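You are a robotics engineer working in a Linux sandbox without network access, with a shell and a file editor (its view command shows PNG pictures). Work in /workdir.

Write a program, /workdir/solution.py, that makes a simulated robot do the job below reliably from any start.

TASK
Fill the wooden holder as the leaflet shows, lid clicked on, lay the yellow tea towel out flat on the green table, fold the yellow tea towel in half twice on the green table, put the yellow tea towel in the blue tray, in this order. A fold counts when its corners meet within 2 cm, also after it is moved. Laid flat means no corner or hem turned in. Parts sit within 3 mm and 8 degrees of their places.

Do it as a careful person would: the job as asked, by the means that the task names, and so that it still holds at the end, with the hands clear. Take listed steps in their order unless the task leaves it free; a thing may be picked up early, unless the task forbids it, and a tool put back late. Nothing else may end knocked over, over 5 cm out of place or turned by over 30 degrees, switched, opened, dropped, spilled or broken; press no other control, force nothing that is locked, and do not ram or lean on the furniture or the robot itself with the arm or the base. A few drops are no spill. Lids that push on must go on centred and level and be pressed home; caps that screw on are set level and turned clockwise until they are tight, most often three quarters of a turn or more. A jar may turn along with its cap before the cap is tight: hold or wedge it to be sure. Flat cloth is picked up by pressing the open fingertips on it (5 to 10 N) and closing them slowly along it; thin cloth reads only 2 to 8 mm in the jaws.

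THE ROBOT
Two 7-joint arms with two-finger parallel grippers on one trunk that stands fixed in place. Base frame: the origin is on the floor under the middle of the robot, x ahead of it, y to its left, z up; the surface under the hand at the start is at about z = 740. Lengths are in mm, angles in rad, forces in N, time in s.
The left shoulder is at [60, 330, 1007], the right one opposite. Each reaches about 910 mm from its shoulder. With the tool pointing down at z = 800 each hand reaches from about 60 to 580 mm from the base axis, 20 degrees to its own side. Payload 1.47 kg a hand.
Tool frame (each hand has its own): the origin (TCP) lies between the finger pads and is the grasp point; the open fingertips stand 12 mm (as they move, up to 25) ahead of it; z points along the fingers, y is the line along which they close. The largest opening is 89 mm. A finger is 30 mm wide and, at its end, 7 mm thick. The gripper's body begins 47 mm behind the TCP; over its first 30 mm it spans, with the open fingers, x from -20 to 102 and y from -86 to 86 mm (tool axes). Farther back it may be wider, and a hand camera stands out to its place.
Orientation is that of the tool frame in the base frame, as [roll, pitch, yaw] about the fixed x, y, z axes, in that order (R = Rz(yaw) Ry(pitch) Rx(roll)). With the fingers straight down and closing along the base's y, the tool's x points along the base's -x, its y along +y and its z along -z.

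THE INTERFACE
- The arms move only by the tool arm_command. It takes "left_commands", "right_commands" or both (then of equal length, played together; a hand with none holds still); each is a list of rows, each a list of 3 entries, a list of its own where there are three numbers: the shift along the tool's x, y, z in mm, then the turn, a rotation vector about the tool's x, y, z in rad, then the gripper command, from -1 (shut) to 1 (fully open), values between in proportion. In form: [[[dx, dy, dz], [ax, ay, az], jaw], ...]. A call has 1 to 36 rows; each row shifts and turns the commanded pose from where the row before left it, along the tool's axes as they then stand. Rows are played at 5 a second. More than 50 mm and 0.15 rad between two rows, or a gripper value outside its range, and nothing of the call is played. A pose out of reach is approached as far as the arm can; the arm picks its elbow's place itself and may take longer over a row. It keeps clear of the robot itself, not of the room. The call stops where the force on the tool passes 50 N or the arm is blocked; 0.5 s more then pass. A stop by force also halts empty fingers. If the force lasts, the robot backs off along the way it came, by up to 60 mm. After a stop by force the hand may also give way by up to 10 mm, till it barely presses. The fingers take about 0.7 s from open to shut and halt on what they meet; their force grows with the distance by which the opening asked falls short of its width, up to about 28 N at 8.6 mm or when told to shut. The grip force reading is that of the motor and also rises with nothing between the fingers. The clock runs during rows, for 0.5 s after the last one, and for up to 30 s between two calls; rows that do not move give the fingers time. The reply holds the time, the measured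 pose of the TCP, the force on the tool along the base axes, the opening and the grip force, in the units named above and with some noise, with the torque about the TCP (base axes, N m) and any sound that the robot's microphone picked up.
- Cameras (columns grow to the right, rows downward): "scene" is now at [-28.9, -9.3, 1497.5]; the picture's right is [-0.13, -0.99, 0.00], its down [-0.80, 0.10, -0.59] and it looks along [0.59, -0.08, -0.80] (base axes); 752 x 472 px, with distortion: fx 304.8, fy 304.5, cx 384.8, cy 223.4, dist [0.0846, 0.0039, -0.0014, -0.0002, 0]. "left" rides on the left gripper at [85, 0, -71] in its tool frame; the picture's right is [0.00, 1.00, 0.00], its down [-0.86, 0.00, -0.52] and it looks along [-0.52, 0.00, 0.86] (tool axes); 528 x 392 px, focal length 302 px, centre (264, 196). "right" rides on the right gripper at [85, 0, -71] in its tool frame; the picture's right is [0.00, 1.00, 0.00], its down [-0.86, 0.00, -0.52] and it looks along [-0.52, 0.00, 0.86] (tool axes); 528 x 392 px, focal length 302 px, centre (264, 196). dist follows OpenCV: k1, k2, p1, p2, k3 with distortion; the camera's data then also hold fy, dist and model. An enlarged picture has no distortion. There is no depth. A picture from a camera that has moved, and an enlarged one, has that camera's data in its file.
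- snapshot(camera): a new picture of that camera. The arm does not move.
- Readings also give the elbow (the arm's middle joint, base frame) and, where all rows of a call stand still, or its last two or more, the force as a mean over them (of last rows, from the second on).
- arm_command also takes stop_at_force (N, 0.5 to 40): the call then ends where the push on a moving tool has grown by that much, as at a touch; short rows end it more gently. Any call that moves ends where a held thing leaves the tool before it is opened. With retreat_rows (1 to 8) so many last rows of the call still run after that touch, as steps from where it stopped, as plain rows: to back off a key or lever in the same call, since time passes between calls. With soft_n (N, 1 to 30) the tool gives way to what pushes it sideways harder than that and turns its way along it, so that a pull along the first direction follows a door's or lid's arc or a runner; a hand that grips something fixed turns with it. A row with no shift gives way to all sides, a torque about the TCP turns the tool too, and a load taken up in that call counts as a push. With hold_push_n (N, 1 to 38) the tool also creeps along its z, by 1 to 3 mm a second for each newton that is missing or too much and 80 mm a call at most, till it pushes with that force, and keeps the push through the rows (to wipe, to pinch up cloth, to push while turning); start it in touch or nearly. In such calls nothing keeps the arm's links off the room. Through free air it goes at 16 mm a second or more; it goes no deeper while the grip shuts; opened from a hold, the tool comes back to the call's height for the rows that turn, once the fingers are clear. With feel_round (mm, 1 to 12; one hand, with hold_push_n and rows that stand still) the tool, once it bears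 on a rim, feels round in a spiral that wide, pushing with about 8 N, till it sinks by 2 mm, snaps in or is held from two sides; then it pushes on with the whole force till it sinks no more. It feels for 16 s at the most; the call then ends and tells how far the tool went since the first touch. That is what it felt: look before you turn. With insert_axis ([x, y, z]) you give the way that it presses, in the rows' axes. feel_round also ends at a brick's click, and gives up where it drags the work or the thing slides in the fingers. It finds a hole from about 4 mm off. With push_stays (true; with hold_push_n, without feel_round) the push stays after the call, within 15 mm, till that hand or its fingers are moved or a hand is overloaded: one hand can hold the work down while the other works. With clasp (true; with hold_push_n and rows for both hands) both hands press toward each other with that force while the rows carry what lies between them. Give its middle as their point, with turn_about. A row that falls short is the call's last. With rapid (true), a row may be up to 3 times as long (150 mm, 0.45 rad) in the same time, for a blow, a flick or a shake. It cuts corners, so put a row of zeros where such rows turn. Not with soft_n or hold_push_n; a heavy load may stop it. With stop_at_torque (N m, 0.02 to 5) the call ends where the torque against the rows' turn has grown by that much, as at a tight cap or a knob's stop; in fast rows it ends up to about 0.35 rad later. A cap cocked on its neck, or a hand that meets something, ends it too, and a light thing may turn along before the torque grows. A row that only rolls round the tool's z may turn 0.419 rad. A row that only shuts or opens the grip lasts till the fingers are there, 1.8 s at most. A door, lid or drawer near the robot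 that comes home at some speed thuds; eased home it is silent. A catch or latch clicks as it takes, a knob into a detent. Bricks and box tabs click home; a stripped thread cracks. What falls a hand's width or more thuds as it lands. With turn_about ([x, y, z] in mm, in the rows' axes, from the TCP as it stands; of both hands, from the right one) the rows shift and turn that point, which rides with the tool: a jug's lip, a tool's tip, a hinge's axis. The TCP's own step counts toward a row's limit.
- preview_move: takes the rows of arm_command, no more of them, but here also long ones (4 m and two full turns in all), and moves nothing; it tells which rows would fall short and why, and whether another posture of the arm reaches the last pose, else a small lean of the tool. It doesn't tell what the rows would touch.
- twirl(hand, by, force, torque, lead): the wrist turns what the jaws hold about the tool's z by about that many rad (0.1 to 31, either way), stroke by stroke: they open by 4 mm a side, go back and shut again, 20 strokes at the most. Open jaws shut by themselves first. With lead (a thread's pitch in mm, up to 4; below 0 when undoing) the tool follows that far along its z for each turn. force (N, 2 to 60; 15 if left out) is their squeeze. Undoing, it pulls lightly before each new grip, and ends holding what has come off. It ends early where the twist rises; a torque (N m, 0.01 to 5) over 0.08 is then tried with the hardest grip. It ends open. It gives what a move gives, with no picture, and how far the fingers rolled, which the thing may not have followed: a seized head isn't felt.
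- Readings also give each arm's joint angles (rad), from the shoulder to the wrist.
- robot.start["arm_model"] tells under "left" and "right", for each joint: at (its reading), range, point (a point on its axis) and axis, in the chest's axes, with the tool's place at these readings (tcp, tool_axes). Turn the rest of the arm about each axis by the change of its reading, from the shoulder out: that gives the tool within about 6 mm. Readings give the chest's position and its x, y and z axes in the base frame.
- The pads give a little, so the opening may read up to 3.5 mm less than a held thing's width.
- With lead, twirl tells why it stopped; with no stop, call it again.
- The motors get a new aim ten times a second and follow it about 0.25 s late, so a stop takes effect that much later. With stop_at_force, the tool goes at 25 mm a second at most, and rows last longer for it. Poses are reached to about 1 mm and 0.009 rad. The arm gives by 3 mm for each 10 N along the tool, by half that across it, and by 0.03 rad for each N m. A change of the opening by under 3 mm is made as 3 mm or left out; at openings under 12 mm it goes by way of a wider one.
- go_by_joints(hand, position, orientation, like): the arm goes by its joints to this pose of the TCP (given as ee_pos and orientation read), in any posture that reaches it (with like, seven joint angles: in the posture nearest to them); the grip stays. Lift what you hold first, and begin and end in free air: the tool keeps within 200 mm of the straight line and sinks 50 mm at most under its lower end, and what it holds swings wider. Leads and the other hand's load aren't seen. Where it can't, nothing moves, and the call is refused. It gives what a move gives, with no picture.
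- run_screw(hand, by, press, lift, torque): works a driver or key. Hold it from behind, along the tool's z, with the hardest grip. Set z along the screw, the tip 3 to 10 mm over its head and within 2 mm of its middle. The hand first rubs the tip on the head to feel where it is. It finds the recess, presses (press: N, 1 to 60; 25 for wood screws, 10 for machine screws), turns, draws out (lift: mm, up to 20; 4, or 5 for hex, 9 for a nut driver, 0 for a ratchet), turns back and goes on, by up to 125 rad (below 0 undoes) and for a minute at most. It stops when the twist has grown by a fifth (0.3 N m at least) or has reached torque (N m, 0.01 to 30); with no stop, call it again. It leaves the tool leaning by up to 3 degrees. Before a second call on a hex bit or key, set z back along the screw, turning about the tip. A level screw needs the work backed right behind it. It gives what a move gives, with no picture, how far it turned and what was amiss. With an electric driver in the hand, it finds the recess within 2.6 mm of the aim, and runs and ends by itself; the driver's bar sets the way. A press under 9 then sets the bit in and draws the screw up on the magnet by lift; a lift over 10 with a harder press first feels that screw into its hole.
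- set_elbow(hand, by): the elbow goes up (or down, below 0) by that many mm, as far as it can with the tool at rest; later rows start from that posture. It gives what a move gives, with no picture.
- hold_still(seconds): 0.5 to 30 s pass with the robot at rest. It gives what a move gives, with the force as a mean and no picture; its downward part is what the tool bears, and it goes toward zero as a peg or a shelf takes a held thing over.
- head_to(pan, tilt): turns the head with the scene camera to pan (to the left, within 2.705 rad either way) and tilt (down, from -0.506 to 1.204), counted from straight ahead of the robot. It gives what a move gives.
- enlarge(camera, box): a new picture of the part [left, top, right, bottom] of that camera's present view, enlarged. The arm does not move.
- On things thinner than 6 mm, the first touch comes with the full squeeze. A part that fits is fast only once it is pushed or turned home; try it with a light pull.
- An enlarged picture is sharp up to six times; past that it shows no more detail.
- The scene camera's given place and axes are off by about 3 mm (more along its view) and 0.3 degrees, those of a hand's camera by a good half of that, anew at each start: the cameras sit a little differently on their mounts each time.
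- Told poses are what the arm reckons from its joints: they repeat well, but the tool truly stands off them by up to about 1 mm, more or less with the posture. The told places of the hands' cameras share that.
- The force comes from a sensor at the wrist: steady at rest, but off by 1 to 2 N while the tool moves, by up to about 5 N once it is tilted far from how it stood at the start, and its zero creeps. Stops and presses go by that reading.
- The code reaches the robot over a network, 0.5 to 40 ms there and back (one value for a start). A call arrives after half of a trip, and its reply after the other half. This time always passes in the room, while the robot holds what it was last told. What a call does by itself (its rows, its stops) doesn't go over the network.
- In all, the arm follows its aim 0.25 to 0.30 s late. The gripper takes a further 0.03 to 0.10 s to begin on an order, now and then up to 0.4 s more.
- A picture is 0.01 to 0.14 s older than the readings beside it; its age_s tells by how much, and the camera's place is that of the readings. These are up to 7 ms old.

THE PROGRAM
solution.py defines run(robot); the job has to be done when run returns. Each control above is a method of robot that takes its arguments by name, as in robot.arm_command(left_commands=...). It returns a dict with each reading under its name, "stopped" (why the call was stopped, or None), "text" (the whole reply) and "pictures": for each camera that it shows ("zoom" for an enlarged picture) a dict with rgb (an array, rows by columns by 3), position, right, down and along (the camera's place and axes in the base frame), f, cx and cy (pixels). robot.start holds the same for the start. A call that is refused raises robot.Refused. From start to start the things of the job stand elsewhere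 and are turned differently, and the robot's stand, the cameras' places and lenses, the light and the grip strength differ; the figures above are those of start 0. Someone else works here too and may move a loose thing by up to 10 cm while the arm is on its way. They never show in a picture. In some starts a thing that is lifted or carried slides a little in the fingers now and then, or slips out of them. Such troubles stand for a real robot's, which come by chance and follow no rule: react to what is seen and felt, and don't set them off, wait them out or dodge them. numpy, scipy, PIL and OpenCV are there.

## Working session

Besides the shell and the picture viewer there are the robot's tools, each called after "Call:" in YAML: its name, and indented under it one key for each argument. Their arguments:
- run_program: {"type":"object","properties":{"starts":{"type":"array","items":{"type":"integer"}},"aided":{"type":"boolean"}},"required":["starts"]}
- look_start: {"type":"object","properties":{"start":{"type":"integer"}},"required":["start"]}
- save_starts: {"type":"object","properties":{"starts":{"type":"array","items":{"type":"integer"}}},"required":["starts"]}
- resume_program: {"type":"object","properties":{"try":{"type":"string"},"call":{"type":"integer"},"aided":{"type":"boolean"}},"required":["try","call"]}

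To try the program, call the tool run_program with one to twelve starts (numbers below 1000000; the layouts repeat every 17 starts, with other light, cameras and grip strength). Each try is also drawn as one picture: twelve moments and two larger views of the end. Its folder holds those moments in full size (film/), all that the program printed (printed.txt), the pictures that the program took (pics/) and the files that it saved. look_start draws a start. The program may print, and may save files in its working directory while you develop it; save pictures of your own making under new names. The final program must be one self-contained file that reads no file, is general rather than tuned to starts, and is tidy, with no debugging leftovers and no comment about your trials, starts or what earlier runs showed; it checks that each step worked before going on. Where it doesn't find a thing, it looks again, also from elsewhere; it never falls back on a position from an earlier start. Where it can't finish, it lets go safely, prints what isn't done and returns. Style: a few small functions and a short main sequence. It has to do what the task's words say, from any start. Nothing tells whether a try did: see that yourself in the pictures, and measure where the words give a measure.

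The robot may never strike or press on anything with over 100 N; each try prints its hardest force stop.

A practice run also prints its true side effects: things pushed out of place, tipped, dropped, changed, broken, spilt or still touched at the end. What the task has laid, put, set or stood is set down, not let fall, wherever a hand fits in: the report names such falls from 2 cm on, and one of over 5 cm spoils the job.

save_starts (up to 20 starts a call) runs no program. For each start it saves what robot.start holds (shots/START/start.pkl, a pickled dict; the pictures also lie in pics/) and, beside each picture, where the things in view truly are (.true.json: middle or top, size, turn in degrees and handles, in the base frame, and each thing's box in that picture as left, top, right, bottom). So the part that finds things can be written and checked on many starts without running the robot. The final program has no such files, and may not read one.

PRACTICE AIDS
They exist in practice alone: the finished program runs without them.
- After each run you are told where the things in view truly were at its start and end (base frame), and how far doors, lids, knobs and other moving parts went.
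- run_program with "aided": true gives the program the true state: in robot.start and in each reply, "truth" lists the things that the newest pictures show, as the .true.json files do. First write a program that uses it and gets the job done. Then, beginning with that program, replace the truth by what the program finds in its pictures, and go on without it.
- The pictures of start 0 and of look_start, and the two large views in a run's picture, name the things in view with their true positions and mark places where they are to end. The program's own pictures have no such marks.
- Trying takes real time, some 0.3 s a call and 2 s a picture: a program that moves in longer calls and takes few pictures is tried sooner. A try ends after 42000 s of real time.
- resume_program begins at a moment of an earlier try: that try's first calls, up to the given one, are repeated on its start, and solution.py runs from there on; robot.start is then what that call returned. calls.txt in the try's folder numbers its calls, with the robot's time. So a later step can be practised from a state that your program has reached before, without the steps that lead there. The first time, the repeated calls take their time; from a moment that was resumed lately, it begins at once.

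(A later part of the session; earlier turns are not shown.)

```bash
cd /workdir; sed -n 1,420p dev/towel.py
```

```text
# ---------------------------------------------------------------- handling the towel

RNG = np.random.default_rng()
TRY = dict()
TRAY = np.array([299.0, 229.0])
PRESS = 8  # the force with which fingertips bear on the cloth
HIGH = 470  # held at this height, the towel hangs free


def pinch_pose(hand, xy, turns, gap, least_pitch=0.0, later=0.0):
    """The effort and the hand's pose with the fingertips down at xy, at the easiest of these headings.

    The wrist must have room to turn on by `later`.
    """
    ahead, choices = bearing(hand, xy), []
    for turn, penalty in turns:
        twist = wrap(turn - ahead)
        way, most = heading(turn) * np.sign(np.cos(twist)), max(abs(twist), abs(twist + later))
        for pitch in np.arange(least_pitch, 0.66 * (most < 2.55), 0.05):
            place = at_height(xy + 12 * np.sin(pitch) * way, TABLE + 15 * np.sin(pitch))
            p = tips_at(pose(xy, 0, ahead + twist, pitch * way), place, gap)
            if in_reach(hand, raised(p, 50)):
                choices.append((pitch * (4 if np.cos(twist) > 0 else 8) + penalty + 0.3 * most, p))
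                break
    return min(choices, key=lambda choice: choice[0], default=(np.inf, None))


def along(line, leeway=0):
    """The hand's headings for a ridge along the line, or askew by so many steps, each with its penalty."""
    return [(line + flip + skew, abs(skew)) for flip in (0, np.pi) for skew in np.arange(-leeway, leeway + 1) * np.pi / 12]


@dataclass
class Spot:
    """A place for a pinch."""
    xy: np.ndarray
    outward: float  # heading of the ridge that the fingers make, toward the towel's edge
    gap: float
    quality: float = 1.0


def spot_inside(corner):
    """The pinch for a place of the outline. Heaped cloth seems to reach farther from the head than it does."""
    true = corner.quality > TRUE_CORNER
    inset = 31 if true else 36 + 20 * max(np.cos(corner.outward - angle_of(corner.xy)), 0)
    return Spot(corner.xy - inset * heading(corner.outward), corner.outward, 46 if true else 56, corner.quality)


def spot_on_hem(hem, end, distance):
    """The pinch with the ridge along a hem, so far from its first (0) or last (1) point and facing that end."""
    k = len(hem.points) - 1 - distance if end else distance
    way = angle_of(np.diff(hem.points[max(k - 22, 0):k + 23][[0, -1]], axis=0)[0])
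    return Spot(hem.points[k] + 30 * heading(way + np.pi / 2), way + np.pi * (not end), 40)


@dataclass
class Hold:
    """A way to take the towel."""
    worth: float
    spots: dict
    poses: dict = None  # for a hem: the hands' poses, to pinch it at once
    cornered: tuple = ()  # the hands that hold a true corner
    same_face: bool = False  # whether the hem is laid down with the same face up, and so not turned over


def passing_room(spots):
    """How far to its own side the nearer hand stays from the other arm; below zero where the arms cross."""
    near, far = sorted(spots, key=lambda hand: spots[hand].xy[0])
    return SIDE[near] * turned(spots[near].xy - SHOULDER[far], -bearing(far, spots[far].xy))[1]


def giving_way(hand, xy, other):
    """The lean of a hand that makes room for the other arm, which reaches past it."""
    crowding = np.clip(2 - SIDE[hand] * (xy[1] - other[1]) / 100, 0, 1) * np.clip((other[0] - xy[0]) / 100, 0, 1)
    room = np.clip((np.linalg.norm(xy - SHOULDER[hand]) - 265) / 247, 0, 1)  # the wrist cannot come nearer to the shoulder
    return min(0.6 * crowding, np.arcsin(room)) * heading(bearing(hand, xy))


class Towel:
    """Spreads, folds and carries the towel."""

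    def __init__(self, rig, table, holder):
        self.rig, self.table, self.front = rig, table, table[0][0]
        self.lane = placed(holder, prism(box(*HOLDER[:2]), 0, 0))[:, 1].min() - 70  # the left hand's way past the holder
        self.grid = Map(table[0] - 40, table[1] + 40, 4)
        self.free, self.tray, self.missed = np.ones(self.grid.shape, bool), None, []
        self.turned_over = False  # whether it was last laid with the held hem on top, which then opens as it hangs
        self.stage = 0  # how many are done of: laid flat, folded once, folded twice, put away
        self.rounds = 50  # how many more times it may be lifted to spread it
        self.creased = False  # whether its far side is a fold, which looks like a hem
        self.nudged = False  # whether the tray has been pushed aside, which is done once at most
        self.twist = {}  # for each hand that holds cloth: its heading less that of the way out from the other hand

    def observe(self, tag="observe"):
        """The towel as the head sees it with the empty hands out of the way."""
        rig = self.rig
        rig.clear_hands()
        whole, cloth = rig.seek(self.spot_cloth, "towel")
        self.tray = self.spot_tray(whole) or self.tray or rig.seek(self.spot_tray, "tray")[1]
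        self.update_map(whole, cloth)
        frame = cloth.frame()
        close = rig.close_view("scene", whole, at_height(frame.mean(0) + 1.15 * (frame - frame.mean(0)), TABLE))
        cloth = self.cloth_in(close, frame.min(0) - 40, frame.max(0) + 40)
        self.update_map(close, cloth)
        towel_note(tag, close, cloth)
        return cloth

    def spot_cloth(self, view):
        cloth = Cloth(view, self.table[0] - [0, 40], self.table[1] + [0, 40], 2.5)
        return cloth if cloth.area > 5000 else None

    def spot_tray(self, view):
        """The tray's middle and heading, if the view shows about all of it."""
        grid = self.grid
        blue = largest_patch(ndimage.binary_opening(grid.layer(view, colours(view)["blue"], TABLE + 22) > 0.5))
        if blue.sum() * grid.cell ** 2 < 0.85 * TRAY.prod():
            return None
        frame = cv2.boxPoints(cv2.minAreaRect(np.float32(grid.xy[blue]))).astype(float)
        long_side = max(frame[1] - frame[0], frame[2] - frame[1], key=np.linalg.norm)
        return frame.mean(0), wrap(angle_of(long_side), np.pi)

    def update_map(self, view, cloth):
        """Notes where the table is free. What the towel hides stays as it was."""
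        grid, (low, high) = self.grid, self.table
        bare = ndimage.distance_transform_edt(cloth.grid.value(cloth.mask, grid.xy) < 0.5) > 3
        bare &= grid.layer(view, np.ones(view.rgb.shape[:2]), TABLE) > 0.5
        self.free[bare] = grid.layer(view, colours(view)["green"], TABLE)[bare] > 0.5
        inside = np.minimum(grid.xy - low, high - grid.xy).min(-1)
        free = ~ndimage.binary_opening(~self.free, np.ones((4, 4))) | (inside < 10)
        self.clear = (ndimage.distance_transform_edt(free) - ndimage.distance_transform_edt(~free)) * grid.cell
        self.room = np.minimum(self.clear, inside)
        self.clear = np.maximum(self.clear, self.depth_in_tray(grid.xy) - 12)  # fingers have room in the tray too

    def depth_in_tray(self, points):
        middle, turn = self.tray
        return (TRAY / 2 - abs(turned(points - middle, -turn))).min(-1)

    def cloth_in(self, view, low, high):
        return Cloth(view, np.maximum(low, [self.front - 10, -np.inf]), high)

    def leeway(self, middles, turn, length, width):
        """How far rectangles with these middles stay from things and from the table's edges."""
        points = np.stack(np.meshgrid(np.linspace(-0.5, 0.5, 25) * length, np.linspace(-0.5, 0.5, 13) * width), -1)
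        return self.grid.value(self.room, np.reshape(middles, (-1, 1, 2)) + turned(points.reshape(-1, 2), turn)).min(1)

    def place_for(self, length, width, turns=np.radians(np.arange(-12, 13, 2)), aside=None):
        """Middle and heading of a free place near the table's front, with the length running away from the robot."""
        middles = Map((self.front + length / 2, -250), (self.front + length / 2 + 90, 250), 5).xy.reshape(-1, 2)
        choices = []
        for turn in turns:
            clear = self.leeway(middles, turn, length, width)
            score = np.minimum(clear, 15) + 0.15 * np.minimum(clear, 50) - 0.2 * middles[:, 0] - 30 * abs(turn)
            score -= 0.03 * abs(middles[:, 1] + 200 * turn) if aside is None else 0.06 * abs(middles[:, 1] - aside)
            score -= 0.3 * np.maximum(np.linalg.norm(middles + turned([75, 112], turn) - SHOULDER["left"], axis=1) - 780, 0)
            choices.append((score.max(), middles[score.argmax()], turn, clear[score.argmax()]))
        note("place", *max(choices, key=lambda choice: choice[0])[1:])
        return max(choices, key=lambda choice: choice[0])[1:3]

    def is_cramped(self):
        """Whether the open towel would not fit beside the tray."""
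        place, slant = self.place_for(*TOWEL)
        return self.depth_in_tray(along_sides(place + turned(box(*TOWEL), slant), 10)[0]).max() > -20

    def nudge_tray(self):
        """Pushes the tray's end that stands out a few centimetres aside."""
        rig, hand, (middle, turn) = self.rig, "right", self.tray
        lever = np.clip(350 * turn, -100, 100)
        start, end = middle + turned([[lever, -78], [lever, -134 - 0.15 * abs(lever)]], turn)
        p = tips_at(upright(hand, end, TABLE + 60, turn), at_height(start, TABLE + 14), 0)
        rig.move({hand: [raised(p, 120), raised(p, 30)]}, gap=0, rest=1)
        if not rig.move({hand: p}, step=8, stop_at_force=4):
            rig.move({hand: p + np.r_[end - start, 0, 0, 0, 0]}, step=6, stop_at_force=15)
            self.nudged = True
        note("NUDGED", self.tray, rig.pose(hand) - p, rig.force(hand))

    # -- holding

    def holding(self, hand, xy, z, outward, lean=(0, 0)):
        """The pose at which the held place is there, with its outer side turned that way."""
        now, ahead = self.rig.pose(hand)[3], bearing(hand, xy)
        turn = now + wrap(outward + self.twist[hand] - now)
        p = upright(hand, xy, TABLE + z + 25, ahead + np.clip(turn - ahead, -2.6, 2.6), lean)
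        return tips_at(p, at_height(xy, TABLE + z), 0)

    def tips(self, hand):
        return placed(self.rig.pose(hand), [0, 0, -finger_reach(0)]) - [0, 0, TABLE]

    def holds(self, hand):
        return self.rig.width(hand) > 0.5

    def carry(self, goals, step=25, **options):
        """Moves hands that hold cloth, and checks that they still do."""
        stopped = self.rig.move(goals, step=step, **options)
        if not all(map(self.holds, self.twist)):
            note("LOST", [self.rig.width(hand) for hand in self.twist], self.rig.state["stopped"])
            raise Lost
        if stopped and "stop_at_force" not in options:
            note("stopped", str(self.rig.state["stopped"])[:200])

    def edge(self):
        """How the two hands stand: the middle's x, y and height, the heading from right to left, the spacing."""
        left, right = self.tips("left"), self.tips("right")
        line = np.pi / 2 + wrap(angle_of(left - right) - np.pi / 2)
        return np.array([*(left + right) / 2, line, np.linalg.norm(left - right)])

    def sweep(self, edges, step=25, tilts=None, nod=0.0, **options):
        """Takes the two hands through a list of edges. The fingers tilt toward each other, and nod toward the robot."""
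        stops, goals = [self.edge()], {hand: [] for hand in SIDE}
        for edge in np.array(edges, float):
            count = 1 + int(np.linalg.norm((edge - stops[-1]) * [1, 1, 1, 300, 0]) / 75)
            stops += list(np.linspace(stops[-1], edge, count + 1)[1:])
        for (k, (x, y, z, line, spacing)), (hand, side) in product(enumerate(stops[1:], 1), SIDE.items()):
            own, other = [x, y] + side * spacing / 2 * np.outer([1, -1], heading(line))
            if tilts:
                lean = tilts[hand] * unit(other - own) + nod * k / (len(stops) - 1) * heading(line + np.pi / 2)
            else:
                lean = giving_way(hand, own, other) + np.clip((245 - spacing) / 150, 0, 0.4) * unit(other - own)
            goals[hand].append(self.holding(hand, own, z, line + (side - 1) * np.pi / 2, lean))
        self.carry(goals, step, **options)

    def touch(self, poses, gap):
        """Sets the fingertips on the cloth."""
        rig = self.rig
        for hand, p in poses.items():
            rig.move({hand: raised(p, 30)}, gap=gap, step=25, rest=1)
            if np.linalg.norm(rig.pose(hand)[:2] - p[:2]) > 10:
                note("NOT REACHED", hand, rig.pose(hand) - p, rig.state["text"][-200:])
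                raise Lost
            rig.move({hand: raised(p, -8)}, step=5, stop_at_force=4)
        if any(rig.pose(hand)[2] > p[2] + 18 for hand, p in poses.items()):
            note("NOT DOWN", [rig.pose(hand)[2] - p[2] for hand, p in poses.items()])
            raise Lost

    def gather(self, outwards, gap, until=0, drift=(0, 0)):
        """Closes fingertips that touch the cloth along it, while the hands go `drift` far for each step of a finger.

        From the gap `until` on, the fingers shut clear of the table.
        """
        rig = self.rig
        steps = [(np.r_[np.multiply(drift, (now - gap) / 2), finger_reach(now) - finger_reach(gap), 0, 0, 0], now)
                 for now in [*np.linspace(gap, until, 10), until]]
        rig.play({hand: [(rig.pose(hand) + shift, now) for shift, now in steps] for hand in outwards}, hold_push_n=PRESS)
        if until:
            rig.move({hand: raised(rig.pose(hand), 6) for hand in outwards})
            rig.move({hand: rig.pose(hand) for hand in outwards}, gap=0, rest=1)
        rig.move({hand: raised(rig.pose(hand), 16) for hand in outwards}, step=8)
        self.twist.update({hand: rig.pose(hand)[3] - outward for hand, outward in outwards.items()})
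        note("PINCHED", "+".join(outwards), gap, until, PRESS, "ok" if all(map(self.holds, outwards)) else "EMPTY", [rig.width(hand) for hand in outwards], *[rig.pose(hand)[3:] for hand in outwards])
        if not all(self.holds(hand) and rig.width(hand) < 25 for hand in outwards):
            self.release(gap, outwards)
            raise Lost

    def release(self, gap=50, hands=SIDE):
        """Opens the fingers that hold cloth and lifts them off it."""
        rig, hands = self.rig, [hand for hand in hands if self.twist.pop(hand, None) is not None]
        if hands:
            note("   release at", [self.tips(hand) for hand in hands])
            rig.move({hand: rig.pose(hand) for hand in hands}, gap=gap, rest=2)
            rig.move({hand: raised(rig.pose(hand), 60) for hand in hands}, step=30)

    def put_down(self):
        """After a mishap, lets whatever is still held sink onto the free middle of the table."""
        self.release(hands=[hand for hand in self.twist if not self.holds(hand)])
        if any(self.tips(hand)[2] > 60 or self.tips(hand)[0] < self.front for hand in self.twist):
            for hand in SIDE.keys() - self.twist.keys():
                self.rig.park(hand)
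            y, ways = self.place_for(*TOWEL)[0][1], {}
            for hand in self.twist:
                own = y + 110 * SIDE[hand] * (len(self.twist) - 1)
                stops = [(self.tips(hand)[:2], 480), ((self.front + 300, own), 480), ((self.front + 150, own), 30)]
                ways[hand] = [self.holding(hand, xy, z, SIDE[hand] * np.pi / 2) for xy, z in stops]
            self.rig.move(ways, step=25)
        self.release()

    # -- spreading

    def hindrance(self, spot, p):
        """What speaks against a pinch: things or the table's edge by the fingers, and misses at that place."""
        fingers = spot.xy + np.outer([-1, 0, 1], (spot.gap / 2 + 4) * heading(p[3] + np.pi / 2))
        cramped = self.grid.value(self.clear, fingers).min() < 13 or fingers[:, 0].min() < self.front + 6
        return 60 * cramped + 15 * sum(np.linalg.norm(spot.xy - xy) < 30 for xy in self.missed)

    def plan(self, hand, spot):
        """The effort and the pose of a pinch from which the hand can turn the ridge to its own side."""
        true = spot.quality > TRUE_CORNER
        effort, p = pinch_pose(hand, spot.xy, along(spot.outward, 1 if true else 3), spot.gap,
                               later=true * wrap(SIDE[hand] * np.pi / 2 - spot.outward))
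        return (effort, p) if p is None else (effort + self.hindrance(spot, p), p)

    def loose_holds(self, cloth, chance):
        """Ways to take any places of the outline: far apart, and best of all a true corner for the left hand."""
        depth = ndimage.distance_transform_edt(cloth.mask) * cloth.grid.cell
        spots = [spot for spot in map(spot_inside, cloth.places()) if cloth.grid.value(depth, spot.xy[None])[0] > 12]
        worth = {(hand, k): 0.7 * np.tanh(3 * spot.quality) - 0.15 * self.plan(hand, spot)[0] + chance * RNG.random()
                 for hand in SIDE for k, spot in enumerate(spots)}
        for (hand, k), value in worth.items():
            yield Hold(value - 2.5, {hand: spots[k]})
        for (i, a), (j, b) in permutations(enumerate(spots), 2):
            pair, apart = {"left": a, "right": b}, np.linalg.norm(a.xy - b.xy)
            if apart > 185 and passing_room(pair) > 40:
                value = 1.5 * (a.quality > TRUE_CORNER) + 0.003 * min(apart, 330) + 0.004 * min(passing_room(pair), 160)
                yield Hold(value + worth["left", i] + worth["right", j] - 1.4, pair)

    def hem_poses(self, spots):
        """The effort and the poses for two pinches on a hem, with the hands' cameras on the same side."""
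        (near, far), room = sorted(spots, key=lambda hand: spots[hand].xy[0]), passing_room(spots)
        pitch = 0.4 * (spots[far].xy[0] - spots[near].xy[0] > 130 and room < 230)
        later, choices = wrap(np.pi / 2 - angle_of(spots["left"].xy - spots["right"].xy)), [(np.inf, None)]
        for flip in (0, np.pi) if room > 110 else ():
            plans = {hand: pinch_pose(hand, spot.xy, [(spot.outward + flip + np.pi * (hand == "left"), flip / 8)],
                                      spot.gap, pitch * (hand == near), later) for hand, spot in spots.items()}
            if all(p is not None for _, p in plans.values()):
                effort = sum(effort + self.hindrance(spots[hand], p) for hand, (effort, p) in plans.items())
                choices.append((effort, {hand: plans[hand][1] for hand in (near, far)}))
        return min(choices, key=lambda choice: choice[0])

    def hem_holds(self, hem, chance):
        """Ways to take a hem: best of all a whole short one, by true corners, the left one first."""
        length, luck = len(hem.points), chance * RNG.random()
        for same_face, span in product((True, False), (300, 260, 225, 200)):
            ends = {"left": int(same_face), "right": int(not same_face)}
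            first = "right" if hem.cornered[ends["right"]] > hem.cornered[ends["left"]] else "left"
            second, span = OTHER[first], min(span, length - (24 if hem.cornered[ends[OTHER[first]]] else 8))
            spots = {first: spot_on_hem(hem, ends[first], 24), second: spot_on_hem(hem, ends[second], length - span)}
            effort, poses = self.hem_poses(spots)
            if span > 192 and poses:
                cornered = [hand for hand in SIDE if hem.cornered[ends[hand]] and (hand == first or length - span < 30)]
                faces_away = same_face and hem.points[-1, 1] - hem.points[0, 1] > 0.75 * length  # as it was let go
                worth = [0, 3 + same_face if "left" in cornered else 1.5, 3.3 + 3 * same_face][len(cornered)]
                worth += 2.5 * (abs(length - TOWEL[1]) < 19) - (9 if self.creased else 3.5) * faces_away
                yield Hold(worth + span / 130 - 0.15 * effort + luck, spots, poses, cornered, same_face)

    def choose_hold(self, cloth, chance):
        holds = [*self.loose_holds(cloth, chance), *(hold for hem in cloth.hems() for hold in self.hem_holds(hem, 3 * chance))]
        hold = max(holds, key=lambda hold: hold.worth, default=None)
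        if hold is None or hold.worth == -np.inf:
            raise Trouble("the towel is out of reach")
        hold_note(hold)
        return hold

    def pinch_hem(self, hold):
        for hand, p in hold.poses.items():
            self.rig.move({hand: [upright(hand, p, TABLE + 140, p[3], p[4:]), raised(p, 40)]}, gap=hold.spots[hand].gap)
        self.missed += [spot.xy for spot in hold.spots.values()]
        self.touch(hold.poses, hold.spots["left"].gap)
        self.gather({hand: spot.outward for hand, spot in hold.spots.items()}, hold.spots["left"].gap)

    def pinch_spots(self, spots):
        """Pinches up places of the towel, the nearer one first."""
        for hand in sorted(spots, key=lambda hand: spots[hand].xy[0]):
            spot = spots[hand]
            p, outward = self.plan(hand, spot)[1], spot.outward
            self.rig.move({hand: upright(hand, p, TABLE + 140, p[3])}, gap=spot.gap)
            self.missed.append(spot.xy)
            self.touch({hand: p}, spot.gap)
            self.gather({hand: outward}, spot.gap)
            self.missed.pop()
            if spot.quality < TRUE_CORNER:
                self.twist[hand], outward = -1.3 * SIDE[hand], SIDE[hand] * np.pi / 2
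            if len(self.twist) < len(spots):
                lean = giving_way(hand, spot.xy, spots[OTHER[hand]].xy) - [0, 0.2 * SIDE[hand]]
                self.carry({hand: self.holding(hand, spot.xy, 22, outward, lean)})

    def hang(self, stretch):
        """Lifts the towel, and pulls it taut between the hands if need be; tells how far it hangs down."""
        x, y, _, line, spacing = self.edge()
        spacing, high = max(spacing - 8, 180 * stretch), [self.front + 130, min(self.lane - 140, -40), HIGH, np.pi / 2]
        self.sweep([[x, y, 200, line, spacing], [*high, spacing]], 30, rest=3)
        if stretch:
            self.sweep([[*high, 540]], 5, stop_at_force=2.5)
            self.sweep([[*high, self.edge()[4] - 6]])
        view, drops = self.rig.view("scene"), np.arange(100, HIGH, 5)
        points = np.stack(np.broadcast_arrays(high[0], high[1] + np.arange(-150, 151, 10), TABLE + HIGH - drops[:, None]), -1)
        seen = (sample(colours(view)["yellow"], view.pixels(points)) > 0.5).sum(1) > 1
        towel_peek(self.rig, "stretched", self.edge()[4], drops[seen].max(initial=100), view=view)
        return drops[seen].max(initial=100)

    def lay_forward(self, middle, turn, length, tilts=None, nod=0.0):
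        """Draws what hangs from the hands over the table's front edge, so that it comes to lie behind them."""
        line, spacing, ahead = turn + np.pi / 2, self.edge()[4], heading(turn)
        start, end = middle - (middle[0] - self.front + 70) / ahead[0] * ahead, middle + (length / 2 - 28) * ahead
        tips = end + turned(box(110, spacing + 50), turn)
        low = 16 if self.grid.value(self.room, tips).min() > 0 else 42
        self.sweep([[*start, min(length + 30, HIGH), line, spacing], [*start, length / 2, line, spacing]], 30, tilts, rest=2)
        self.sweep([[*(end - 60 * ahead), low + 30, line, spacing], [*end, low, line, spacing]], 20, tilts, nod)

    def lay_flat(self):
        """Lays the hanging towel down from its free hem on, till the held hem hangs over the table's front edge.

        When it is slid forward from there, the edge straightens what the pinches have creased.
        """
        middle, turn = self.place_for(*TOWEL)
        line, spacing, ahead = turn + np.pi / 2, self.edge()[4], heading(turn)
        brink = middle - (middle[0] - self.front) / ahead[0] * ahead
        end = (-70, -15) if self.front > 310 else (-55, 25)  # the trunk leaves less room before a near table
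        way = [[*(brink + far * ahead), z, line, spacing] for far, z in [(370, HIGH), (370, 415), (290, 375), (-50, 26), end]]
        self.sweep(way[:1], rest=4)
        self.sweep(way[1:], 15)
        self.release()

    def slide(self, cloth):
        """Slides the open towel to its place, under the shut fingertips of both hands."""
        rig, (old, turn), (new, goal) = self.rig, cloth.lie(), self.place_for(*TOWEL)
        ahead, poses, shifts = np.clip((new - old)[0], -75, 75), {}, {}
        for hand, side in SIDE.items():
            start, end = old + turned([ahead, 112 * side], turn), new + turned([ahead, 112 * side], goal)
            p = upright(hand, max(start, end, key=lambda xy: np.linalg.norm(xy - SHOULDER[hand])), TABLE + 60)
            poses[hand] = tips_at(p, at_height(start, TABLE + 15 * np.linalg.norm(p[4:])), 0)
            shifts[hand] = np.r_[end - start, 0, goal - turn, 0, 0]
        rig.move({hand: [raised(p, 130), raised(p, 40)] for hand, p in poses.items()}, gap=0)
        self.touch(poses, 0)
        rig.move({hand: rig.pose(hand) for hand in SIDE}, rest=2, hold_push_n=PRESS)
        rig.move({hand: rig.pose(hand) + shifts[hand] for hand in SIDE}, step=10, hold_push_n=PRESS)
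        note("SLID", new - old, goal - turn, [rig.pose(hand) - poses[hand] for hand in SIDE], [rig.force(hand) for hand in SIDE], [p[4] for p in poses.values()])
        rig.move({hand: raised(rig.pose(hand), 60) for hand in SIDE}, step=20)

    def settle(self):
        """Looks at the towel, and slides it to its place if it lies open but over the edge or against something."""
```

```bash
cd /workdir; sed -n 420,600p dev/towel.py
```

```text
        """Looks at the towel, and slides it to its place if it lies open but over the edge or against something."""
        cloth = self.observe()
        for _ in range(3):
            if not cloth.is_open(self.front):
                break
            now, best = (self.leeway(*place, *TOWEL)[0] for place in (cloth.lie(), self.place_for(*TOWEL)))
            note("leeway", now, best)
            if now > min(4, best - 5):
                break
            self.slide(cloth)
            cloth = self.observe()
        return cloth

    def open_out(self, hold, ready):
        """Lifts the towel and lays it out, handy for the next hold; if it is ready for that, flat in its place."""
        self.pinch_hem(hold) if hold.poses else self.pinch_spots(hold.spots)
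        self.missed, self.creased = [], False
        if len(self.twist) == 1:
            hand, = self.twist
            self.carry({hand: self.holding(hand, self.tips(hand)[:2], 200, SIDE[hand] * np.pi / 2)})
            return self.put_down()
        drop = self.hang(stretch=not hold.poses)
        if ready and drop > 350 and len(hold.cornered) == 2 and not hold.same_face:
            note("released")
            return self.lay_flat()
        if hold.poses and hold.cornered and drop > 350:
            length, lane, turn = TOWEL[0], 85, -0.12
        elif hold.poses and "left" in hold.cornered:
            length, lane, turn = TOWEL[1], 5, -0.25
        else:
            length, lane, turn = min(drop + 70, TOWEL[0]), 140, 0
        left = np.array([self.front + 300, min(lane, self.lane)])
        self.lay_forward(left + turned([length / 2 - 262, -self.edge()[4] / 2], turn), turn, length)
        self.release()
        self.turned_over = bool(hold.poses) and not hold.same_face

    def spread(self):
        """Works from any place to a corner and along the hems to a short one, and by that lays the towel out flat."""
        self.stage = 0
        for attempt in range(self.rounds):
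            try:
                cloth = self.settle()
                if cloth.is_folded(0) and cloth.tips()[:, 0].min() > self.front - 6:
                    self.stage, self.rounds = 1, self.rounds - attempt
                    return cloth
                if attempt and not self.nudged and self.is_cramped():
                    self.nudge_tray()
                    cloth = self.settle()
                if TAP.t > TRY.get("limit", 1e9): break
                ready, self.turned_over = self.turned_over and cloth.area > 0.88 * np.prod(TOWEL), False
                self.open_out(self.choose_hold(cloth, min(0.04 * attempt, 0.6)), ready)
            except Lost:
                self.put_down()
        raise Trouble("the towel does not lie flat")

    # -- folding

    def aim(self, hand, side, p):
        """Finds the middle of a side again with the hand's camera, and corrects the pose p for it."""
        if p is None:
            note("NOT IN REACH")
            raise Lost
        above = upright(hand, p, TABLE + 280, p[3])
        self.rig.move({hand: above - np.r_[200 * above[4:], 0, 0, 0, 0]}, gap=FULL_GAP, rest=1)
        view = self.rig.view(hand)
        xy = self.cloth_in(view, side.xy - 290, side.xy + 290).middle_of(side)
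        note("side", hand, side.xy, None if xy is None else xy - side.xy, side.outward, *towel_state())
        keep("side", view, xy=side.xy, outward=side.outward, truth=TAP.truth.get("yellow tea towel"))
        if xy is None:
            note("NOT THERE")
            raise Lost
        return p + np.r_[xy - side.xy, 0, 0, 0, 0]

    def hover(self, hand, side, inset, gap, turns, pitch=0.0):
        """Brings the open fingers over a place so far in from and along a side's middle; gives the pose for the pinch."""
        xy = side.xy + turned([-inset[0], inset[1]], side.outward)
        p = self.aim(hand, side, pinch_pose(hand, xy, turns, gap, pitch)[1])
        self.rig.move({hand: raised(p, 40)}, gap=gap, step=30)
        return p

    def halve(self, cloth):
        """The first fold. It is laid a little askew, so that the arms can pass each other for the second.

        The crease runs a trace off square, since the second fold draws the upper layer's left corner in.
        """
        sides = {"left": cloth.sides()[3], "right": cloth.sides()[1]}
        self.touch({hand: self.hover(hand, side, (26, 1.5), 36, along(side.outward)) for hand, side in sides.items()}, 36)
        self.gather({hand: side.outward for hand, side in sides.items()}, 36)
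        x, y, _, line, spacing = self.edge()
        self.sweep([[x, y, TOWEL[0] / 2 + 30, line, spacing]], 15, rest=2)
        towel_peek(self.rig, "draped", spacing)
        self.lay_forward(*self.place_for(TOWEL[0] / 2, TOWEL[1], [-0.2]), TOWEL[0] / 2)
        self.release(30)

    def quarter(self, cloth):
        """The second fold, across the first. Its crease is pinched up first, which raises both layers for the hems' pinch."""
        (hems, _, crease, _), gap, tilts = cloth.sides(), 78, {"left": 0.25, "right": 0.0}
        poses = {"left": self.hover("left", hems, (35, 0), gap, along(hems.outward), tilts["left"]),
                 "right": self.hover("right", crease, (26, 0), gap, along(crease.outward))}
        for hand, side in [("right", crease), ("left", hems)]:
            self.touch({hand: poses[hand]}, gap)
            self.gather({hand: side.outward}, gap, 14)
            hand_close(self.rig, "left", "cone " + hand, poses["left"])
        x, y, _, line, spacing = self.edge()
        self.sweep([[x, y, 34, line, spacing]], 8, tilts)
        ridge_note(self, "left", "left")
        self.sweep([[x, y, 175, line, spacing]], 15, tilts)
        self.sweep([[x - 50, y, 190, np.pi / 2, spacing]], 20, tilts, rest=2)
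        towel_peek(self.rig, "draped", spacing)
        place = self.place_for(TOWEL[1] / 2 + 40, TOWEL[0] / 2, [0], self.tray[0][1] + 310)
        self.lay_forward(*place, TOWEL[1] / 2, tilts, 0.4)
        towel_peek(self.rig, "folded", spacing, self.rig.width("left"), self.rig.width("right"))
        self.release(30)

    # -- putting it away

    def put_away(self, cloth):
        """Gathers all layers at the corner where both folds meet, and draws the towel low over the rim into the tray."""
        hand, gap, end, (tray, turn) = "right", 74, cloth.sides()[1], self.tray
        slant = end.outward + np.pi / 4
        p = self.hover(hand, end, (38, 41), gap, along(slant + np.pi / 2))
        self.touch({hand: p}, gap)
        self.gather({hand: end.outward + np.pi / 2}, gap, 14, heading(slant))
        towel_close(self.rig, "gathered", self.tips(hand)[:2] + [0, 50])
        way = [(-20, 215, 32, -0.2), (-30, 160, 50, -0.4), (-45, 70, 50, -0.5), (-35, 0, 45, -0.4), (30, -58, 18, 0)]
        way = [self.holding(hand, tray + turned(xy, turn), z, turn + swing) for *xy, z, swing in way]
        self.carry({hand: way[:3]}, 12)
        towel_close(self.rig, "carried", tray + [0, 50])
        self.carry({hand: way[3:]}, 12)
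        self.release(60)

    def is_put_away(self, cloth):
        """Whether the towel is in the tray and has kept its folded size. Its top seems farther from the head than it is."""
        note("in tray?", self.depth_in_tray(cloth.outline()).min(), cloth.area)
        return self.depth_in_tray(cloth.outline()).min() > -25 and 24000 < cloth.area < 44000

    def tidy(self):
        """Spreads the towel, folds it twice and puts it away, going on each time from what is seen of it."""
        cloth = self.spread()
        for _ in range(24):
            note("STAGE", self.stage)
            try:
                (self.halve, self.quarter, self.put_away)[self.stage - 1](cloth)
                self.stage += 1
            except Lost:
                self.put_down()
            cloth, self.creased = self.observe(("observe", "fold1", "fold2", "tray")[self.stage - 1]), True
            if self.stage == 4 and self.is_put_away(cloth):
                return
            if self.stage == 4 or not cloth.is_folded(self.stage - 1):
                cloth = self.spread()
        raise Trouble("the towel does not take its folds")
```

```bash
cd /workdir; cat dev/cloth.py
```

```text
# ---------------------------------------------------------------- seeing the towel

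TOWEL = (450.0, 315.0)
TRUE_CORNER = 0.35  # from this quality on, a pointed place is most likely a corner of the hems


class Lost(Exception):
    """The towel is not in the fingers, or not where it should be."""


@dataclass
class Corner:
    xy: np.ndarray
    outward: float  # heading of its tip
    quality: float  # near 1 for a corner of the hems that lies flat and bare


@dataclass
class Hem:
    points: np.ndarray  # a millimetre apart, with the cloth on their left
    cornered: list  # whether the first point is a true corner, and whether the last is


def evenly(points):
    """Points a millimetre apart along a line."""
    run = np.r_[0, np.linalg.norm(np.diff(points, axis=0), axis=1).cumsum()]
    return np.column_stack([np.interp(np.arange(run[-1]), run, column) for column in points.T])


class Cloth:
    """What a picture shows of the towel, laid onto the table's level."""

    def __init__(self, view, low, high, cell=1.25):
        self.grid = grid = Map(low, high, cell)
        colour, (red, blue) = colours(view), tints(view)

        def layer(image):
            return grid.layer(view, image, TABLE + 1)

        yellow = ndimage.binary_opening(layer(colour["yellow"]) > 0.5, iterations=round(2.5 / cell))
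        near_yellow = ndimage.distance_transform_edt(~yellow) * cell < 13
        white = layer((red > -0.14) & (blue > -0.14)) > 0.5
        paper = ndimage.binary_dilation(white & ~near_yellow, iterations=round(18 / cell), mask=white)
        self.ground = (layer(colour["green"] | colour["blue"]) > 0.5) | paper
        cloth = (layer((red > -0.14) & (red < 0.5)) > 0.5) & near_yellow & ~paper
        self.mask = ndimage.binary_fill_holes(largest_patch(ndimage.binary_opening(cloth, iterations=2)))
        self.area = self.mask.sum() * grid.cell ** 2
        self.light = np.log(layer(view.rgb[..., 0]) + 6)
        along_x, along_y = np.gradient(ndimage.gaussian_filter(layer(blue), 1))
        self.weave = (along_x + 1j * along_y) ** 4 / (along_x ** 2 + along_y ** 2 + 1e-9)
        self.corners = self.find_corners() if self.area > 1000 and cell < 2 else []

    def outline(self):
        """Points around the towel, counterclockwise and a millimetre apart."""
        cells = max(cv2.findContours(np.uint8(self.mask), cv2.RETR_EXTERNAL, cv2.CHAIN_APPROX_NONE)[0], key=len)
        points = ndimage.gaussian_filter1d(self.grid.xy[cells[:, 0, 1], cells[:, 0, 0]], 1.5, axis=0, mode="wrap")
        return evenly(points[::int(np.sign(cv2.contourArea(np.float32(points), oriented=True)))])

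    def find_corners(self):
        """The pointed places of the outline, the most corner-like first."""
        points = self.outline()
        back, ahead = np.roll(points, 25, axis=0) - points, np.roll(points, -25, axis=0) - points
        depth = np.linalg.norm(back + ahead, axis=1) * self.grid.value(self.mask, points + (back + ahead) / 3)
        tips = np.flatnonzero((depth > 14) & (depth == ndimage.maximum_filter1d(depth, 41, mode="wrap")))
        return sorted((self.judge(np.roll(points, -tip, axis=0)) for tip in tips), key=lambda corner: -corner.quality)

    def judge(self, points):
        """Rates the first of the outline's points: straight hems at a right angle, square to the check, no creases."""
        hems = points[6:42], points[:-42:-1][5:]
        ways = [unit(hem[18:].mean(0) - hem[:18].mean(0)) for hem in hems]
        normals = np.array([turned(way, np.pi / 2) for way in ways])
        crooked = max(np.std(hem @ normal) for hem, normal in zip(hems, normals))
        skew, outward = np.arcsin(ways[0] @ ways[1]), angle_of(-ways[0] - ways[1])
        xy = np.linalg.lstsq(normals, [hem.mean(0) @ normal for hem, normal in zip(hems, normals)], rcond=None)[0]
        if np.linalg.norm(xy - points[0]) > 8:
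            xy = points[0]
        inside = self.grid.filled(xy + np.array([[5, 5], [48, 5], [38, 38], [5, 48]]) @ ways) & self.mask
        if inside.sum() < 100:
            return Corner(points[0], outward, 0.0)
        square = -(self.weave[inside].sum() * np.exp(-4j * outward)).real / abs(self.weave[inside]).sum()
        bare = self.grid.value(self.ground, xy + np.vstack([np.outer(np.arange(0, 40, 4), a) - 6 * b
                                                            for a, b in (ways, ways[::-1])])).mean()
        faults = [crooked / 1.0, skew / 0.35, (1 - square) / 0.5, self.light[inside].std() / 0.12, (1 - bare) / 0.3]
        corner = Corner(xy, outward, 1 / (1 + np.sum(np.square(faults))))
        corner.faults = np.array(faults)
        return corner

    def places(self):
        """The corners, and further places all along the outline."""
        points = self.outline()
        across = turned(np.roll(points, 15, axis=0) - np.roll(points, -15, axis=0), np.pi / 2)
        across *= np.sign(np.sum(across * (points - points.mean(0))))
        return self.corners + [Corner(xy, angle_of(way), 0.0) for xy, way in zip(points[::70], across[::70])]

    def frame(self):
        """The corners of the smallest rectangle around the towel."""
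        return cv2.boxPoints(cv2.minAreaRect(np.float32(self.grid.xy[self.mask]))).astype(float)

    def hems(self):
        """Stretches of the outline that are straight and run with the check."""
        points = self.outline()
        back, ahead = points - np.roll(points, 18, axis=0), np.roll(points, -18, axis=0) - points
        way, bend = angle_of((back + ahead).T), wrap(angle_of(ahead.T) - angle_of(back.T))
        inside = points + 26 * heading(way + np.pi / 2).T
        core = self.weave * ndimage.binary_erosion(self.mask, iterations=3)
        real, imaginary, weight = (self.grid.value(ndimage.gaussian_filter(layer, 15 / self.grid.cell), inside)
                                   for layer in (core.real, core.imag, abs(core)))
        even = (abs(bend) < 0.45) & (((real + 1j * imaginary) * np.exp(-4j * way)).real > 0.15 * weight)
        points, even = (np.roll(values, -abs(bend).argmax(), axis=0) for values in (points, even))
        hems = []
        for run, in ndimage.find_objects(ndimage.label(even)[0]):
            if run.stop - run.start > 150:
                ends = [self.corner_near(end) for end in points[run][[0, -1]]]
                line = np.vstack([ends[0].xy, points[run][::8], ends[1].xy])
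                hems.append(Hem(evenly(line), [end.quality > TRUE_CORNER for end in ends]))
        return hems

    def corner_near(self, xy):
        return next((corner for corner in self.corners if np.linalg.norm(corner.xy - xy) < 30), Corner(xy, 0.0, 0.0))

    def tips(self):
        """The outline's four outermost points in the order near left, near right, far right, far left."""
        frame, points = self.frame(), self.outline()
        ways = [unit(unit(frame[k] - frame[k - 1]) + unit(frame[k] - frame[k - 3])) for k in range(4)]
        ways.sort(key=lambda way: (angle_of(way) - np.pi / 2) % (2 * np.pi))
        return np.array([points[np.argmax(points @ way)] for way in ways])

    def lengths(self):
        """Lengths of the near, right, far and left side."""
        return np.linalg.norm(self.tips() - np.roll(self.tips(), -1, axis=0), axis=1)

    def sides(self):
        """The middles of the near, right, far and left side."""
        middles = (self.tips() + np.roll(self.tips(), -1, axis=0)) / 2
        return [Corner(xy, angle_of(xy - middles[k - 2]), 1.0) for k, xy in enumerate(middles)]

    def middle_of(self, side):
        """Where this picture shows the middle of the side; None if it is not near that place."""
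        depth, along = turned(self.grid.xy[self.mask] - side.xy, -side.outward).T
        hem = depth[abs(along) < 15].max(initial=-np.inf)
        if abs(hem) > 35:
            return None
        band = along[(depth < hem - 20) & (depth > hem - 70)]
        shift, length = band.mean(), np.sqrt(12) * band.std()
        note("   band", length, shift)
        if length > TOWEL[0] - 30:  # a long side's slack is in its far half, where it was let go
            shift -= np.sin(side.outward) * (458 - length) / 2
        return side.xy + turned([hem, shift], side.outward) if abs(shift) < 25 else None

    def lie(self):
        """Middle and heading of the open towel, going by its far hem and its long sides."""
        near, far = self.tips().reshape(2, 2, 2).mean(1)
        return far - TOWEL[0] / 2 * unit(far - near), angle_of(far - near)

    def is_open(self, front):
        """Whether the towel lies open lengthwise; its near hem may hang over the table's front edge."""
        near, right, far, left = self.lengths()
        least = np.where(self.tips()[:2, 0] < front, 300, TOWEL[0] - 16)
        wide = abs(far - TOWEL[1]) < 18 and abs(near - TOWEL[1]) < 30
        return wide and ([left, right] > least).all() and self.area > 0.95 * TOWEL[1] * (left + right) / 2

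    def wrinkles(self):
        """The area that is shaded by creases."""
        inner, light = ndimage.distance_transform_edt(self.mask) * self.grid.cell > 12, ndimage.gaussian_filter(self.light, 0.7)
        return ((ndimage.grey_closing(light, 11) - light)[inner] > 0.08).sum() * self.grid.cell ** 2

    def is_folded(self, times):
        """Whether the towel looks as it should after so many folds: its size, neat corners where the hems meet, no creases.

        Corners that miss each other by 2 cm make the hems' side that much longer, or a folded side half as much.
        """
        least, most, corners, quality = [((299, 434, 299, 434), (331, 466, 331, 466), 4, 0.15),
                                         ((299, 210, 288, 210), (329, 234, 329, 234), 2, 0.4),
                                         ((200, 138, 200, 138), (236, 172, 236, 172), 1, 0.33)][times]
        sized = (least < self.lengths()).all() and (self.lengths() < most).all()
        neat = all(self.corner_near(tip).quality > quality for tip in self.tips()[:corners])
        note("folded?", times, sized, [round(float(self.corner_near(tip).quality), 2) for tip in self.tips()], self.wrinkles())
        return sized and neat and self.area > 0.94 * np.prod(TOWEL) / 2 ** times and (times == 0 or self.wrinkles() < 100)
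```

```bash
cd /workdir; ls dev/e*.py; cat dev/e19.py; cat dev/var.sh dev/build.sh; for f in dev/e1[0-8].py; do echo "== $f"; head -c 700 $f; done
```

```text
dev/e1.py
dev/e10.py
dev/e11.py
dev/e12.py
dev/e13.py
dev/e14.py
dev/e15.py
dev/e16.py
dev/e17.py
dev/e18.py
dev/e19.py
dev/e2.py
dev/e20.py
dev/e3.py
dev/e4.py
dev/e5.py
dev/e6.py
dev/e7.py
dev/e8.py
dev/e9.py
dev/edit.py
dev/explib.py
def run(robot):
    robot = Tap(robot); rig = Rig(robot)
    TRY.update(V); note('VARIANT', V)
    rig.parked = set(SIDE); rig.scene_error = np.array(V.get("err", [2.99, 2.47, -4.56]))
    table = find_table(rig.view('scene'))
    th = robot.truth['wooden holder']
    t = Towel(rig, table, pose(th['centre'][:2], TABLE, np.radians(th['yaw'])))
    try:
        cloth = t.observe('fold1'); t.closed_side = V.get('side', 1)
        if cloth.area > 55000:
            t.quarter(cloth); cloth = t.observe('fold2')
        t.put_away(cloth); t.is_put_away(t.observe('tray'))
    except (Trouble, Lost) as e:
        note('TROUBLE', repr(e))
    note('real', time.time()-robot.t0)
V = {}
sh /workdir/dev/build.sh $1; echo "V.update($2)" >> /workdir/solution.py
cd /workdir/dev; cat base.py fit.py parts.py holder.py cloth.py towel.py dbg.py $1 > ../solution.py; python3 -m py_compile ../solution.py
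== dev/e10.py
def run(robot):
    robot = Tap(robot); rig = Rig(robot); hand = 'right'
    rig.park('right'); rig.park('left')
    view = rig.view('scene'); table = find_table(view)
    th = robot.truth['wooden holder']
    t = Towel(rig, table, pose(th['centre'][:2], TABLE, np.radians(th['yaw'])))
    cloth = t.observe(); tray, turn = t.find_tray()
    gap = V['gap']; note('VARIANT', V)
    crease = cloth.sides()[2]; out = heading(crease.outward)
    xy = np.array([612.5, -67.7]) + turned([0, V['along']], crease.outward)
    pin = xy - V['depth'] * out
    p = pinch_pose(hand, pin + gap / 2 * out, crease.outward + np.pi / 2, gap, 0)[1]
    p = tips_at(p + np.r_[0, 0, 0, 0, -V['tilt'] * out], at_height(pi== dev/e11.py
def corners(rig):
    v = rig.view('scene')
    return np.array(TAP.truth['yellow tea towel']['own_corners'])
def run(robot):
    robot = Tap(robot); rig = Rig(robot)
    rig.park('right'); rig.park('left')
    C = corners(rig); gap = V['gap']; note('VARIANT', V)
    along = unit((C[2] + C[3] - C[0] - C[1])[:2]); left = turned(along, np.pi / 2)
    spots = {'left': ((C[0] + C[3])[:2] / 2 - V['inset'] * left + V['off'] * along, angle_of(left)), 'right': ((C[1] + C[2])[:2] / 2 + V['inset'] * left + V['off'] * along, angle_of(-left))}
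    P = {h: pinch_pose(h, xy, out, gap, 0, V['pitch'])[1] for h, (xy, out) in spots.items()}
    rig.move({h: upright(h, P[h], TABLE + 120, P[h][3]) for h in SIDE== dev/e12.py
def corners(rig):
    v = rig.view('scene')
    return np.array(TAP.truth['yellow tea towel']['own_corners'])
def run(robot):
    robot = Tap(robot); rig = Rig(robot); rng = np.random.default_rng(V['seed'])
    rig.park('right'); rig.park('left'); S = 450 / 32
    def tips(h): return placed(rig.pose(h), [0, 0, -finger_reach(0)])[:2]
    for n in range(V['count']):
        C = corners(rig)[:, :2]; gap = V['gaps'][n % len(V['gaps'])]; force = V['forces'][n // len(V['gaps']) % len(V['forces'])]
        along = unit(C[2] + C[3] - C[0] - C[1]); left = turned(along, np.pi / 2)
        k = 11 + (n * 3) % 7; off = rng.uniform(-V['spread'], V['spread'])
        near = {'left': C[0], 'right': C[1]}; L== dev/e13.py
V = {}
def run(robot):
    robot = Tap(robot); rig = Rig(robot)
    rig.park('right'); rig.park('left')
    view = rig.view('scene'); table = find_table(view)
    th = robot.truth['wooden holder']
    holder = pose(th['centre'][:2], TABLE, np.radians(th['yaw']))
    t = Towel(rig, table, holder)
    try:
        c = t.observe()
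        for var in V['vars']:
            TRY.update(var); note('VARIANT', var)
            tips = c.tips()
            t.use_hem(tips[1], tips[0]); c = t.observe()
    except (Trouble, Lost) as e:
        note('TROUBLE', e); print(e)
    note('real', time.time()-robot.t0)
== dev/e14.py
def corners(rig):
    rig.view('scene')
    return np.array(TAP.truth['yellow tea towel']['own_corners'], float)
def layer_trials(rig, trials, hand='right'):
    """Two-layer pinches at the near hems; logs the take-up of each layer on each side."""
    C = corners(rig)
    for n, v in enumerate(trials):
        v = dict(dict(gap=78, force=8, pitch=0.25, inset=32, off=0, bal=0, comp=1, until=14, rows=10, roll=0), **v); gap = v['gap']
        order = np.argsort(C[:, 1]); R, L = order[:2], order[2:]
        left = unit((C[L].mean(0) - C[R].mean(0))[:2]); ahead = turned(left, -np.pi / 2)
        spot = C[:, :2].mean(0) + v['inset'] * ahead + v['off'] * left
        p = pinch_pose(hand, spot, ang== dev/e15.py
def corners(rig):
    rig.view('scene')
    return np.array(TAP.truth['yellow tea towel']['own_corners'], float)
def run(robot):
    robot = Tap(robot); rig = Rig(robot); v = V; gap = v['gap']
    C = np.array([[433., 105, 741], [493, -205, 741], [493, -205, 741], [433, 105, 741]]) if 'yellow tea towel' not in TAP.truth else None
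    rig.park('right'); rig.park('left'); C = corners(rig); note('VARIANT', V)
    order = np.argsort(C[:, 1]); R, L = order[:2], order[2:]; pair = {0: 1, 1: 0, 2: 3, 3: 2}
    left = unit((C[L].mean(0) - C[R].mean(0))[:2]); ahead = turned(left, -np.pi / 2); mid = C[:, :2].mean(0) + v['off'] * left
    P = {'right': pinch_pose('right', mid + v['inset'] * ahead, angle== dev/e16.py
def corners(rig):
    rig.view('scene')
    return np.array(TAP.truth['yellow tea towel']['own_corners'], float)[:, :2]
def ridge_cycles(t, cloth, variants):
    rig = t.rig; hems, _, crease, _ = cloth.sides(); depth = np.linalg.norm(hems.xy - crease.xy)
    near = "left" if hems.xy[1] > crease.xy[1] else "right"; far = OTHER[near]; C = corners(rig)
    for n, (gap, until) in enumerate(variants):
        order = np.argsort(C[:, 1]); R, L = order[:2], order[2:]
        left = unit(C[L].mean(0) - C[R].mean(0)); ahead = turned(left, -np.pi / 2); mid = C.mean(0); a = angle_of(ahead)
        if a * SIDE[near] > -0.08 or np.linalg.norm(C[L[0]] - C[L[1]]) > 25 or np.linalg.norm(C[R[0]] - C[R[1]]) >== dev/e17.py
def run(robot):
    robot = Tap(robot); rig = Rig(robot)
    first = rig.pose('left')[1] > 400
    front = 275. if first else 325.
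    f = Filling(rig, (np.array([front, -590.]), np.array([front + 680, 590.])))
    f.holder = pose((615.5, 386), 739.5, 4.75) if first else pose((620.85, 408.1), 737.7, 4.67)
    f.levels = [739.5]; f.filled = RINGS[:int(first)]; part = RINGS[int(first)]; f.spots = {part.name: []}
    note(f.recover(part, pose((450, 400), 739.5, 0)))
    f.place([part])
    note('placed', f.is_seated(part, f.find_holder()))
== dev/e18.py
def run(robot):
    robot = Tap(robot); rig = Rig(robot)
    TRY.update(V); note('VARIANT', V)
    rig.parked = set(SIDE); rig.scene_error = np.array(V.get("err", [8.35, 2.24, 1.8]))
    table = find_table(rig.view('scene'))
    th = robot.truth['wooden holder']
    t = Towel(rig, table, pose(th['centre'][:2], TABLE, np.radians(th['yaw'])))
    t.put_away(t.observe('fold2')); t.observe('tray')
    note('real', time.time()-robot.t0)
V = {}
```

```bash
cd /workdir; ls runs | awk -F_ '{print $1}' | uniq -c | tr '\n' ' '; cat dev/m40.py; cat dev/m37.py; cat dev/m19.py; tail -30 runs/049_start*/notes.txt | cut -c1-220 | tail -5; ls runs | tail -40 | tr '\n' ' '
```

```text
      1 002       1 003       1 004       4 005       3 006       3 007       8 008      12 009       9 010       1 011       1 012       1 013       1 014       1 015       1 016       1 017       1 018       1 019       1 020       1 021       1 022       1 023       1 024       1 025      12 026       1 027       1 028      12 029       1 030       1 031       1 032      12 033      12 034       1 035       1 036       1 037       1 038      12 039       1 040       1 041      12 042       1 043       1 044       1 045       1 046       1 047       1 048       1 049      12 050 import re,glob,sys,numpy as np
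np.set_printoptions(suppress=True,linewidth=200)
for f in sorted(sum([glob.glob(f'/workdir/runs/{p}*/notes.txt') for p in sys.argv[1:]],[])):
    on=False
    for l in open(f):
        if 'STAGE 2' in l: on=True; print(f.split('/')[-2],l.split()[0])
        if not on: continue
        m=re.search(r'\[\[.*?\]\]',l)
        if 'PINCHED' in l: print('     ',l.split('] ',1)[1].strip()[:90])
        if m and any(k in l for k in ('cone','draped','folded ','FOLD2')):
            C=np.array(eval(m[0]),float); D=np.linalg.norm(C[:,None]-C,axis=-1)
            if 'cone' in l: 
                o=np.argsort(C[:,1]); u=np.array([np.sin(.2),np.cos(.2)])
                print('      cone',l.split()[3], (C[o,:2]@u).round(), o)
            elif 'draped' in l: print('      draped z',C[:,2]-C[:,2].min(),'y',C[:,1]-C[:,1].min(),'x',C[:,0]-C[:,0].min())
            else: print('     ',l.split()[2],'x',C[:,0]-C[:,0].min(),'y',C[:,1]-C[:,1].min(),'gap',D.max().round())
        if 'RIDGE' in l: print('     ',l.split('] ',1)[1].strip()[:90])
        if 'FOLD2' in l: on=False
from m34 import *
for run,d in samples([sys.argv[1]],tuple(sys.argv[2:]) or ('039','042','043')):
    v=mkview(d); c=Cloth(v,d['low'],d['high']); D=gaps(d); C=np.array(d['truth']['own_corners'],float)
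    T=c.tips(); k=np.linalg.norm(T-C.mean(0)[:2],axis=1).argmin()
    if k>1: continue
    u=unit(T[3-k]-T[k]); w=unit(T[1-k]-T[k])   # inward across (toward the crease), inward along
    order=np.argsort(C[:,2]); R=C[order]
    print(run,d['n'],'LR'[k],'gap %2.0f'%D.max(),' '.join(f"[{j}: {(r[:2]-T[k])@u:4.0f} {(r[:2]-T[k])@w:4.0f} z{r[2]-740:.0f}]" for j,r in zip(order,R)), c.lengths().round())
from off import *
# usage: m19.py cols width run:lo:hi[:tagprefix] ... : raw kept pictures
ims=[]
for a in sys.argv[3:]:
    run,lo,hi,*tag=a.split(':')
    for d in loadlog(run):
        if int(lo)<=d['n']<=int(hi) and 'rgb' in d and (not tag or any(d['tag'].startswith(t) for t in tag[0].split(','))):
            im=bgr(d['rgb'])
            if d['tag'].startswith('peek') and im.shape[1]>700: im=cv2.resize(im[40:400,150:630],None,fx=1.5,fy=1.5,interpolation=cv2.INTER_CUBIC)
            cv2.putText(im,f"{run[9:]}:{d['n']} {d['tag']}",(5,22),0,.7,(0,0,255),2); ims.append(im)
mont(ims,'/workdir/view/m.png',int(sys.argv[1]),int(sys.argv[2]))
[33 95s] compare part [-0.13 -0.41  0.01  0.   -2.15  0.69] 0.49 holder [-0.63  0.13  0.09 -0.05] 0.88
[37 102s] down [-0.9  -0.04] [-0.56 -0.21 -0.25] [0.4 0.2 0.8] 48.7 stopped in row 11 (left hand): the force on the tool changed
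[41 106s] holder [759.07 285.43 740.09   4.7    0.     0.  ] [758.33 284.76 740.45   4.7    0.     0.  ]
[42 106s] seated? medium ring [-0.71  0.41  0.6   0.   -0.01  0.  ] 0.85
[42 106s] placed True
039_start89 039_start91 039_start92 039_start93 039_start94 039_start97 039_start98 040_start92 041_start92 042_start102 042_start103 042_start104 042_start106 042_start108 042_start110 042_start111 042_start112 042_start114 042_start115 042_start117 042_start118 043_start104 044_start104 045_start104 046_start104 047_start104 048_start104 049_start111 050_start119 050_start120 050_start121 050_start122 050_start123 050_start124 050_start125 050_start126 050_start127 050_start128 050_start129 050_start130 
```

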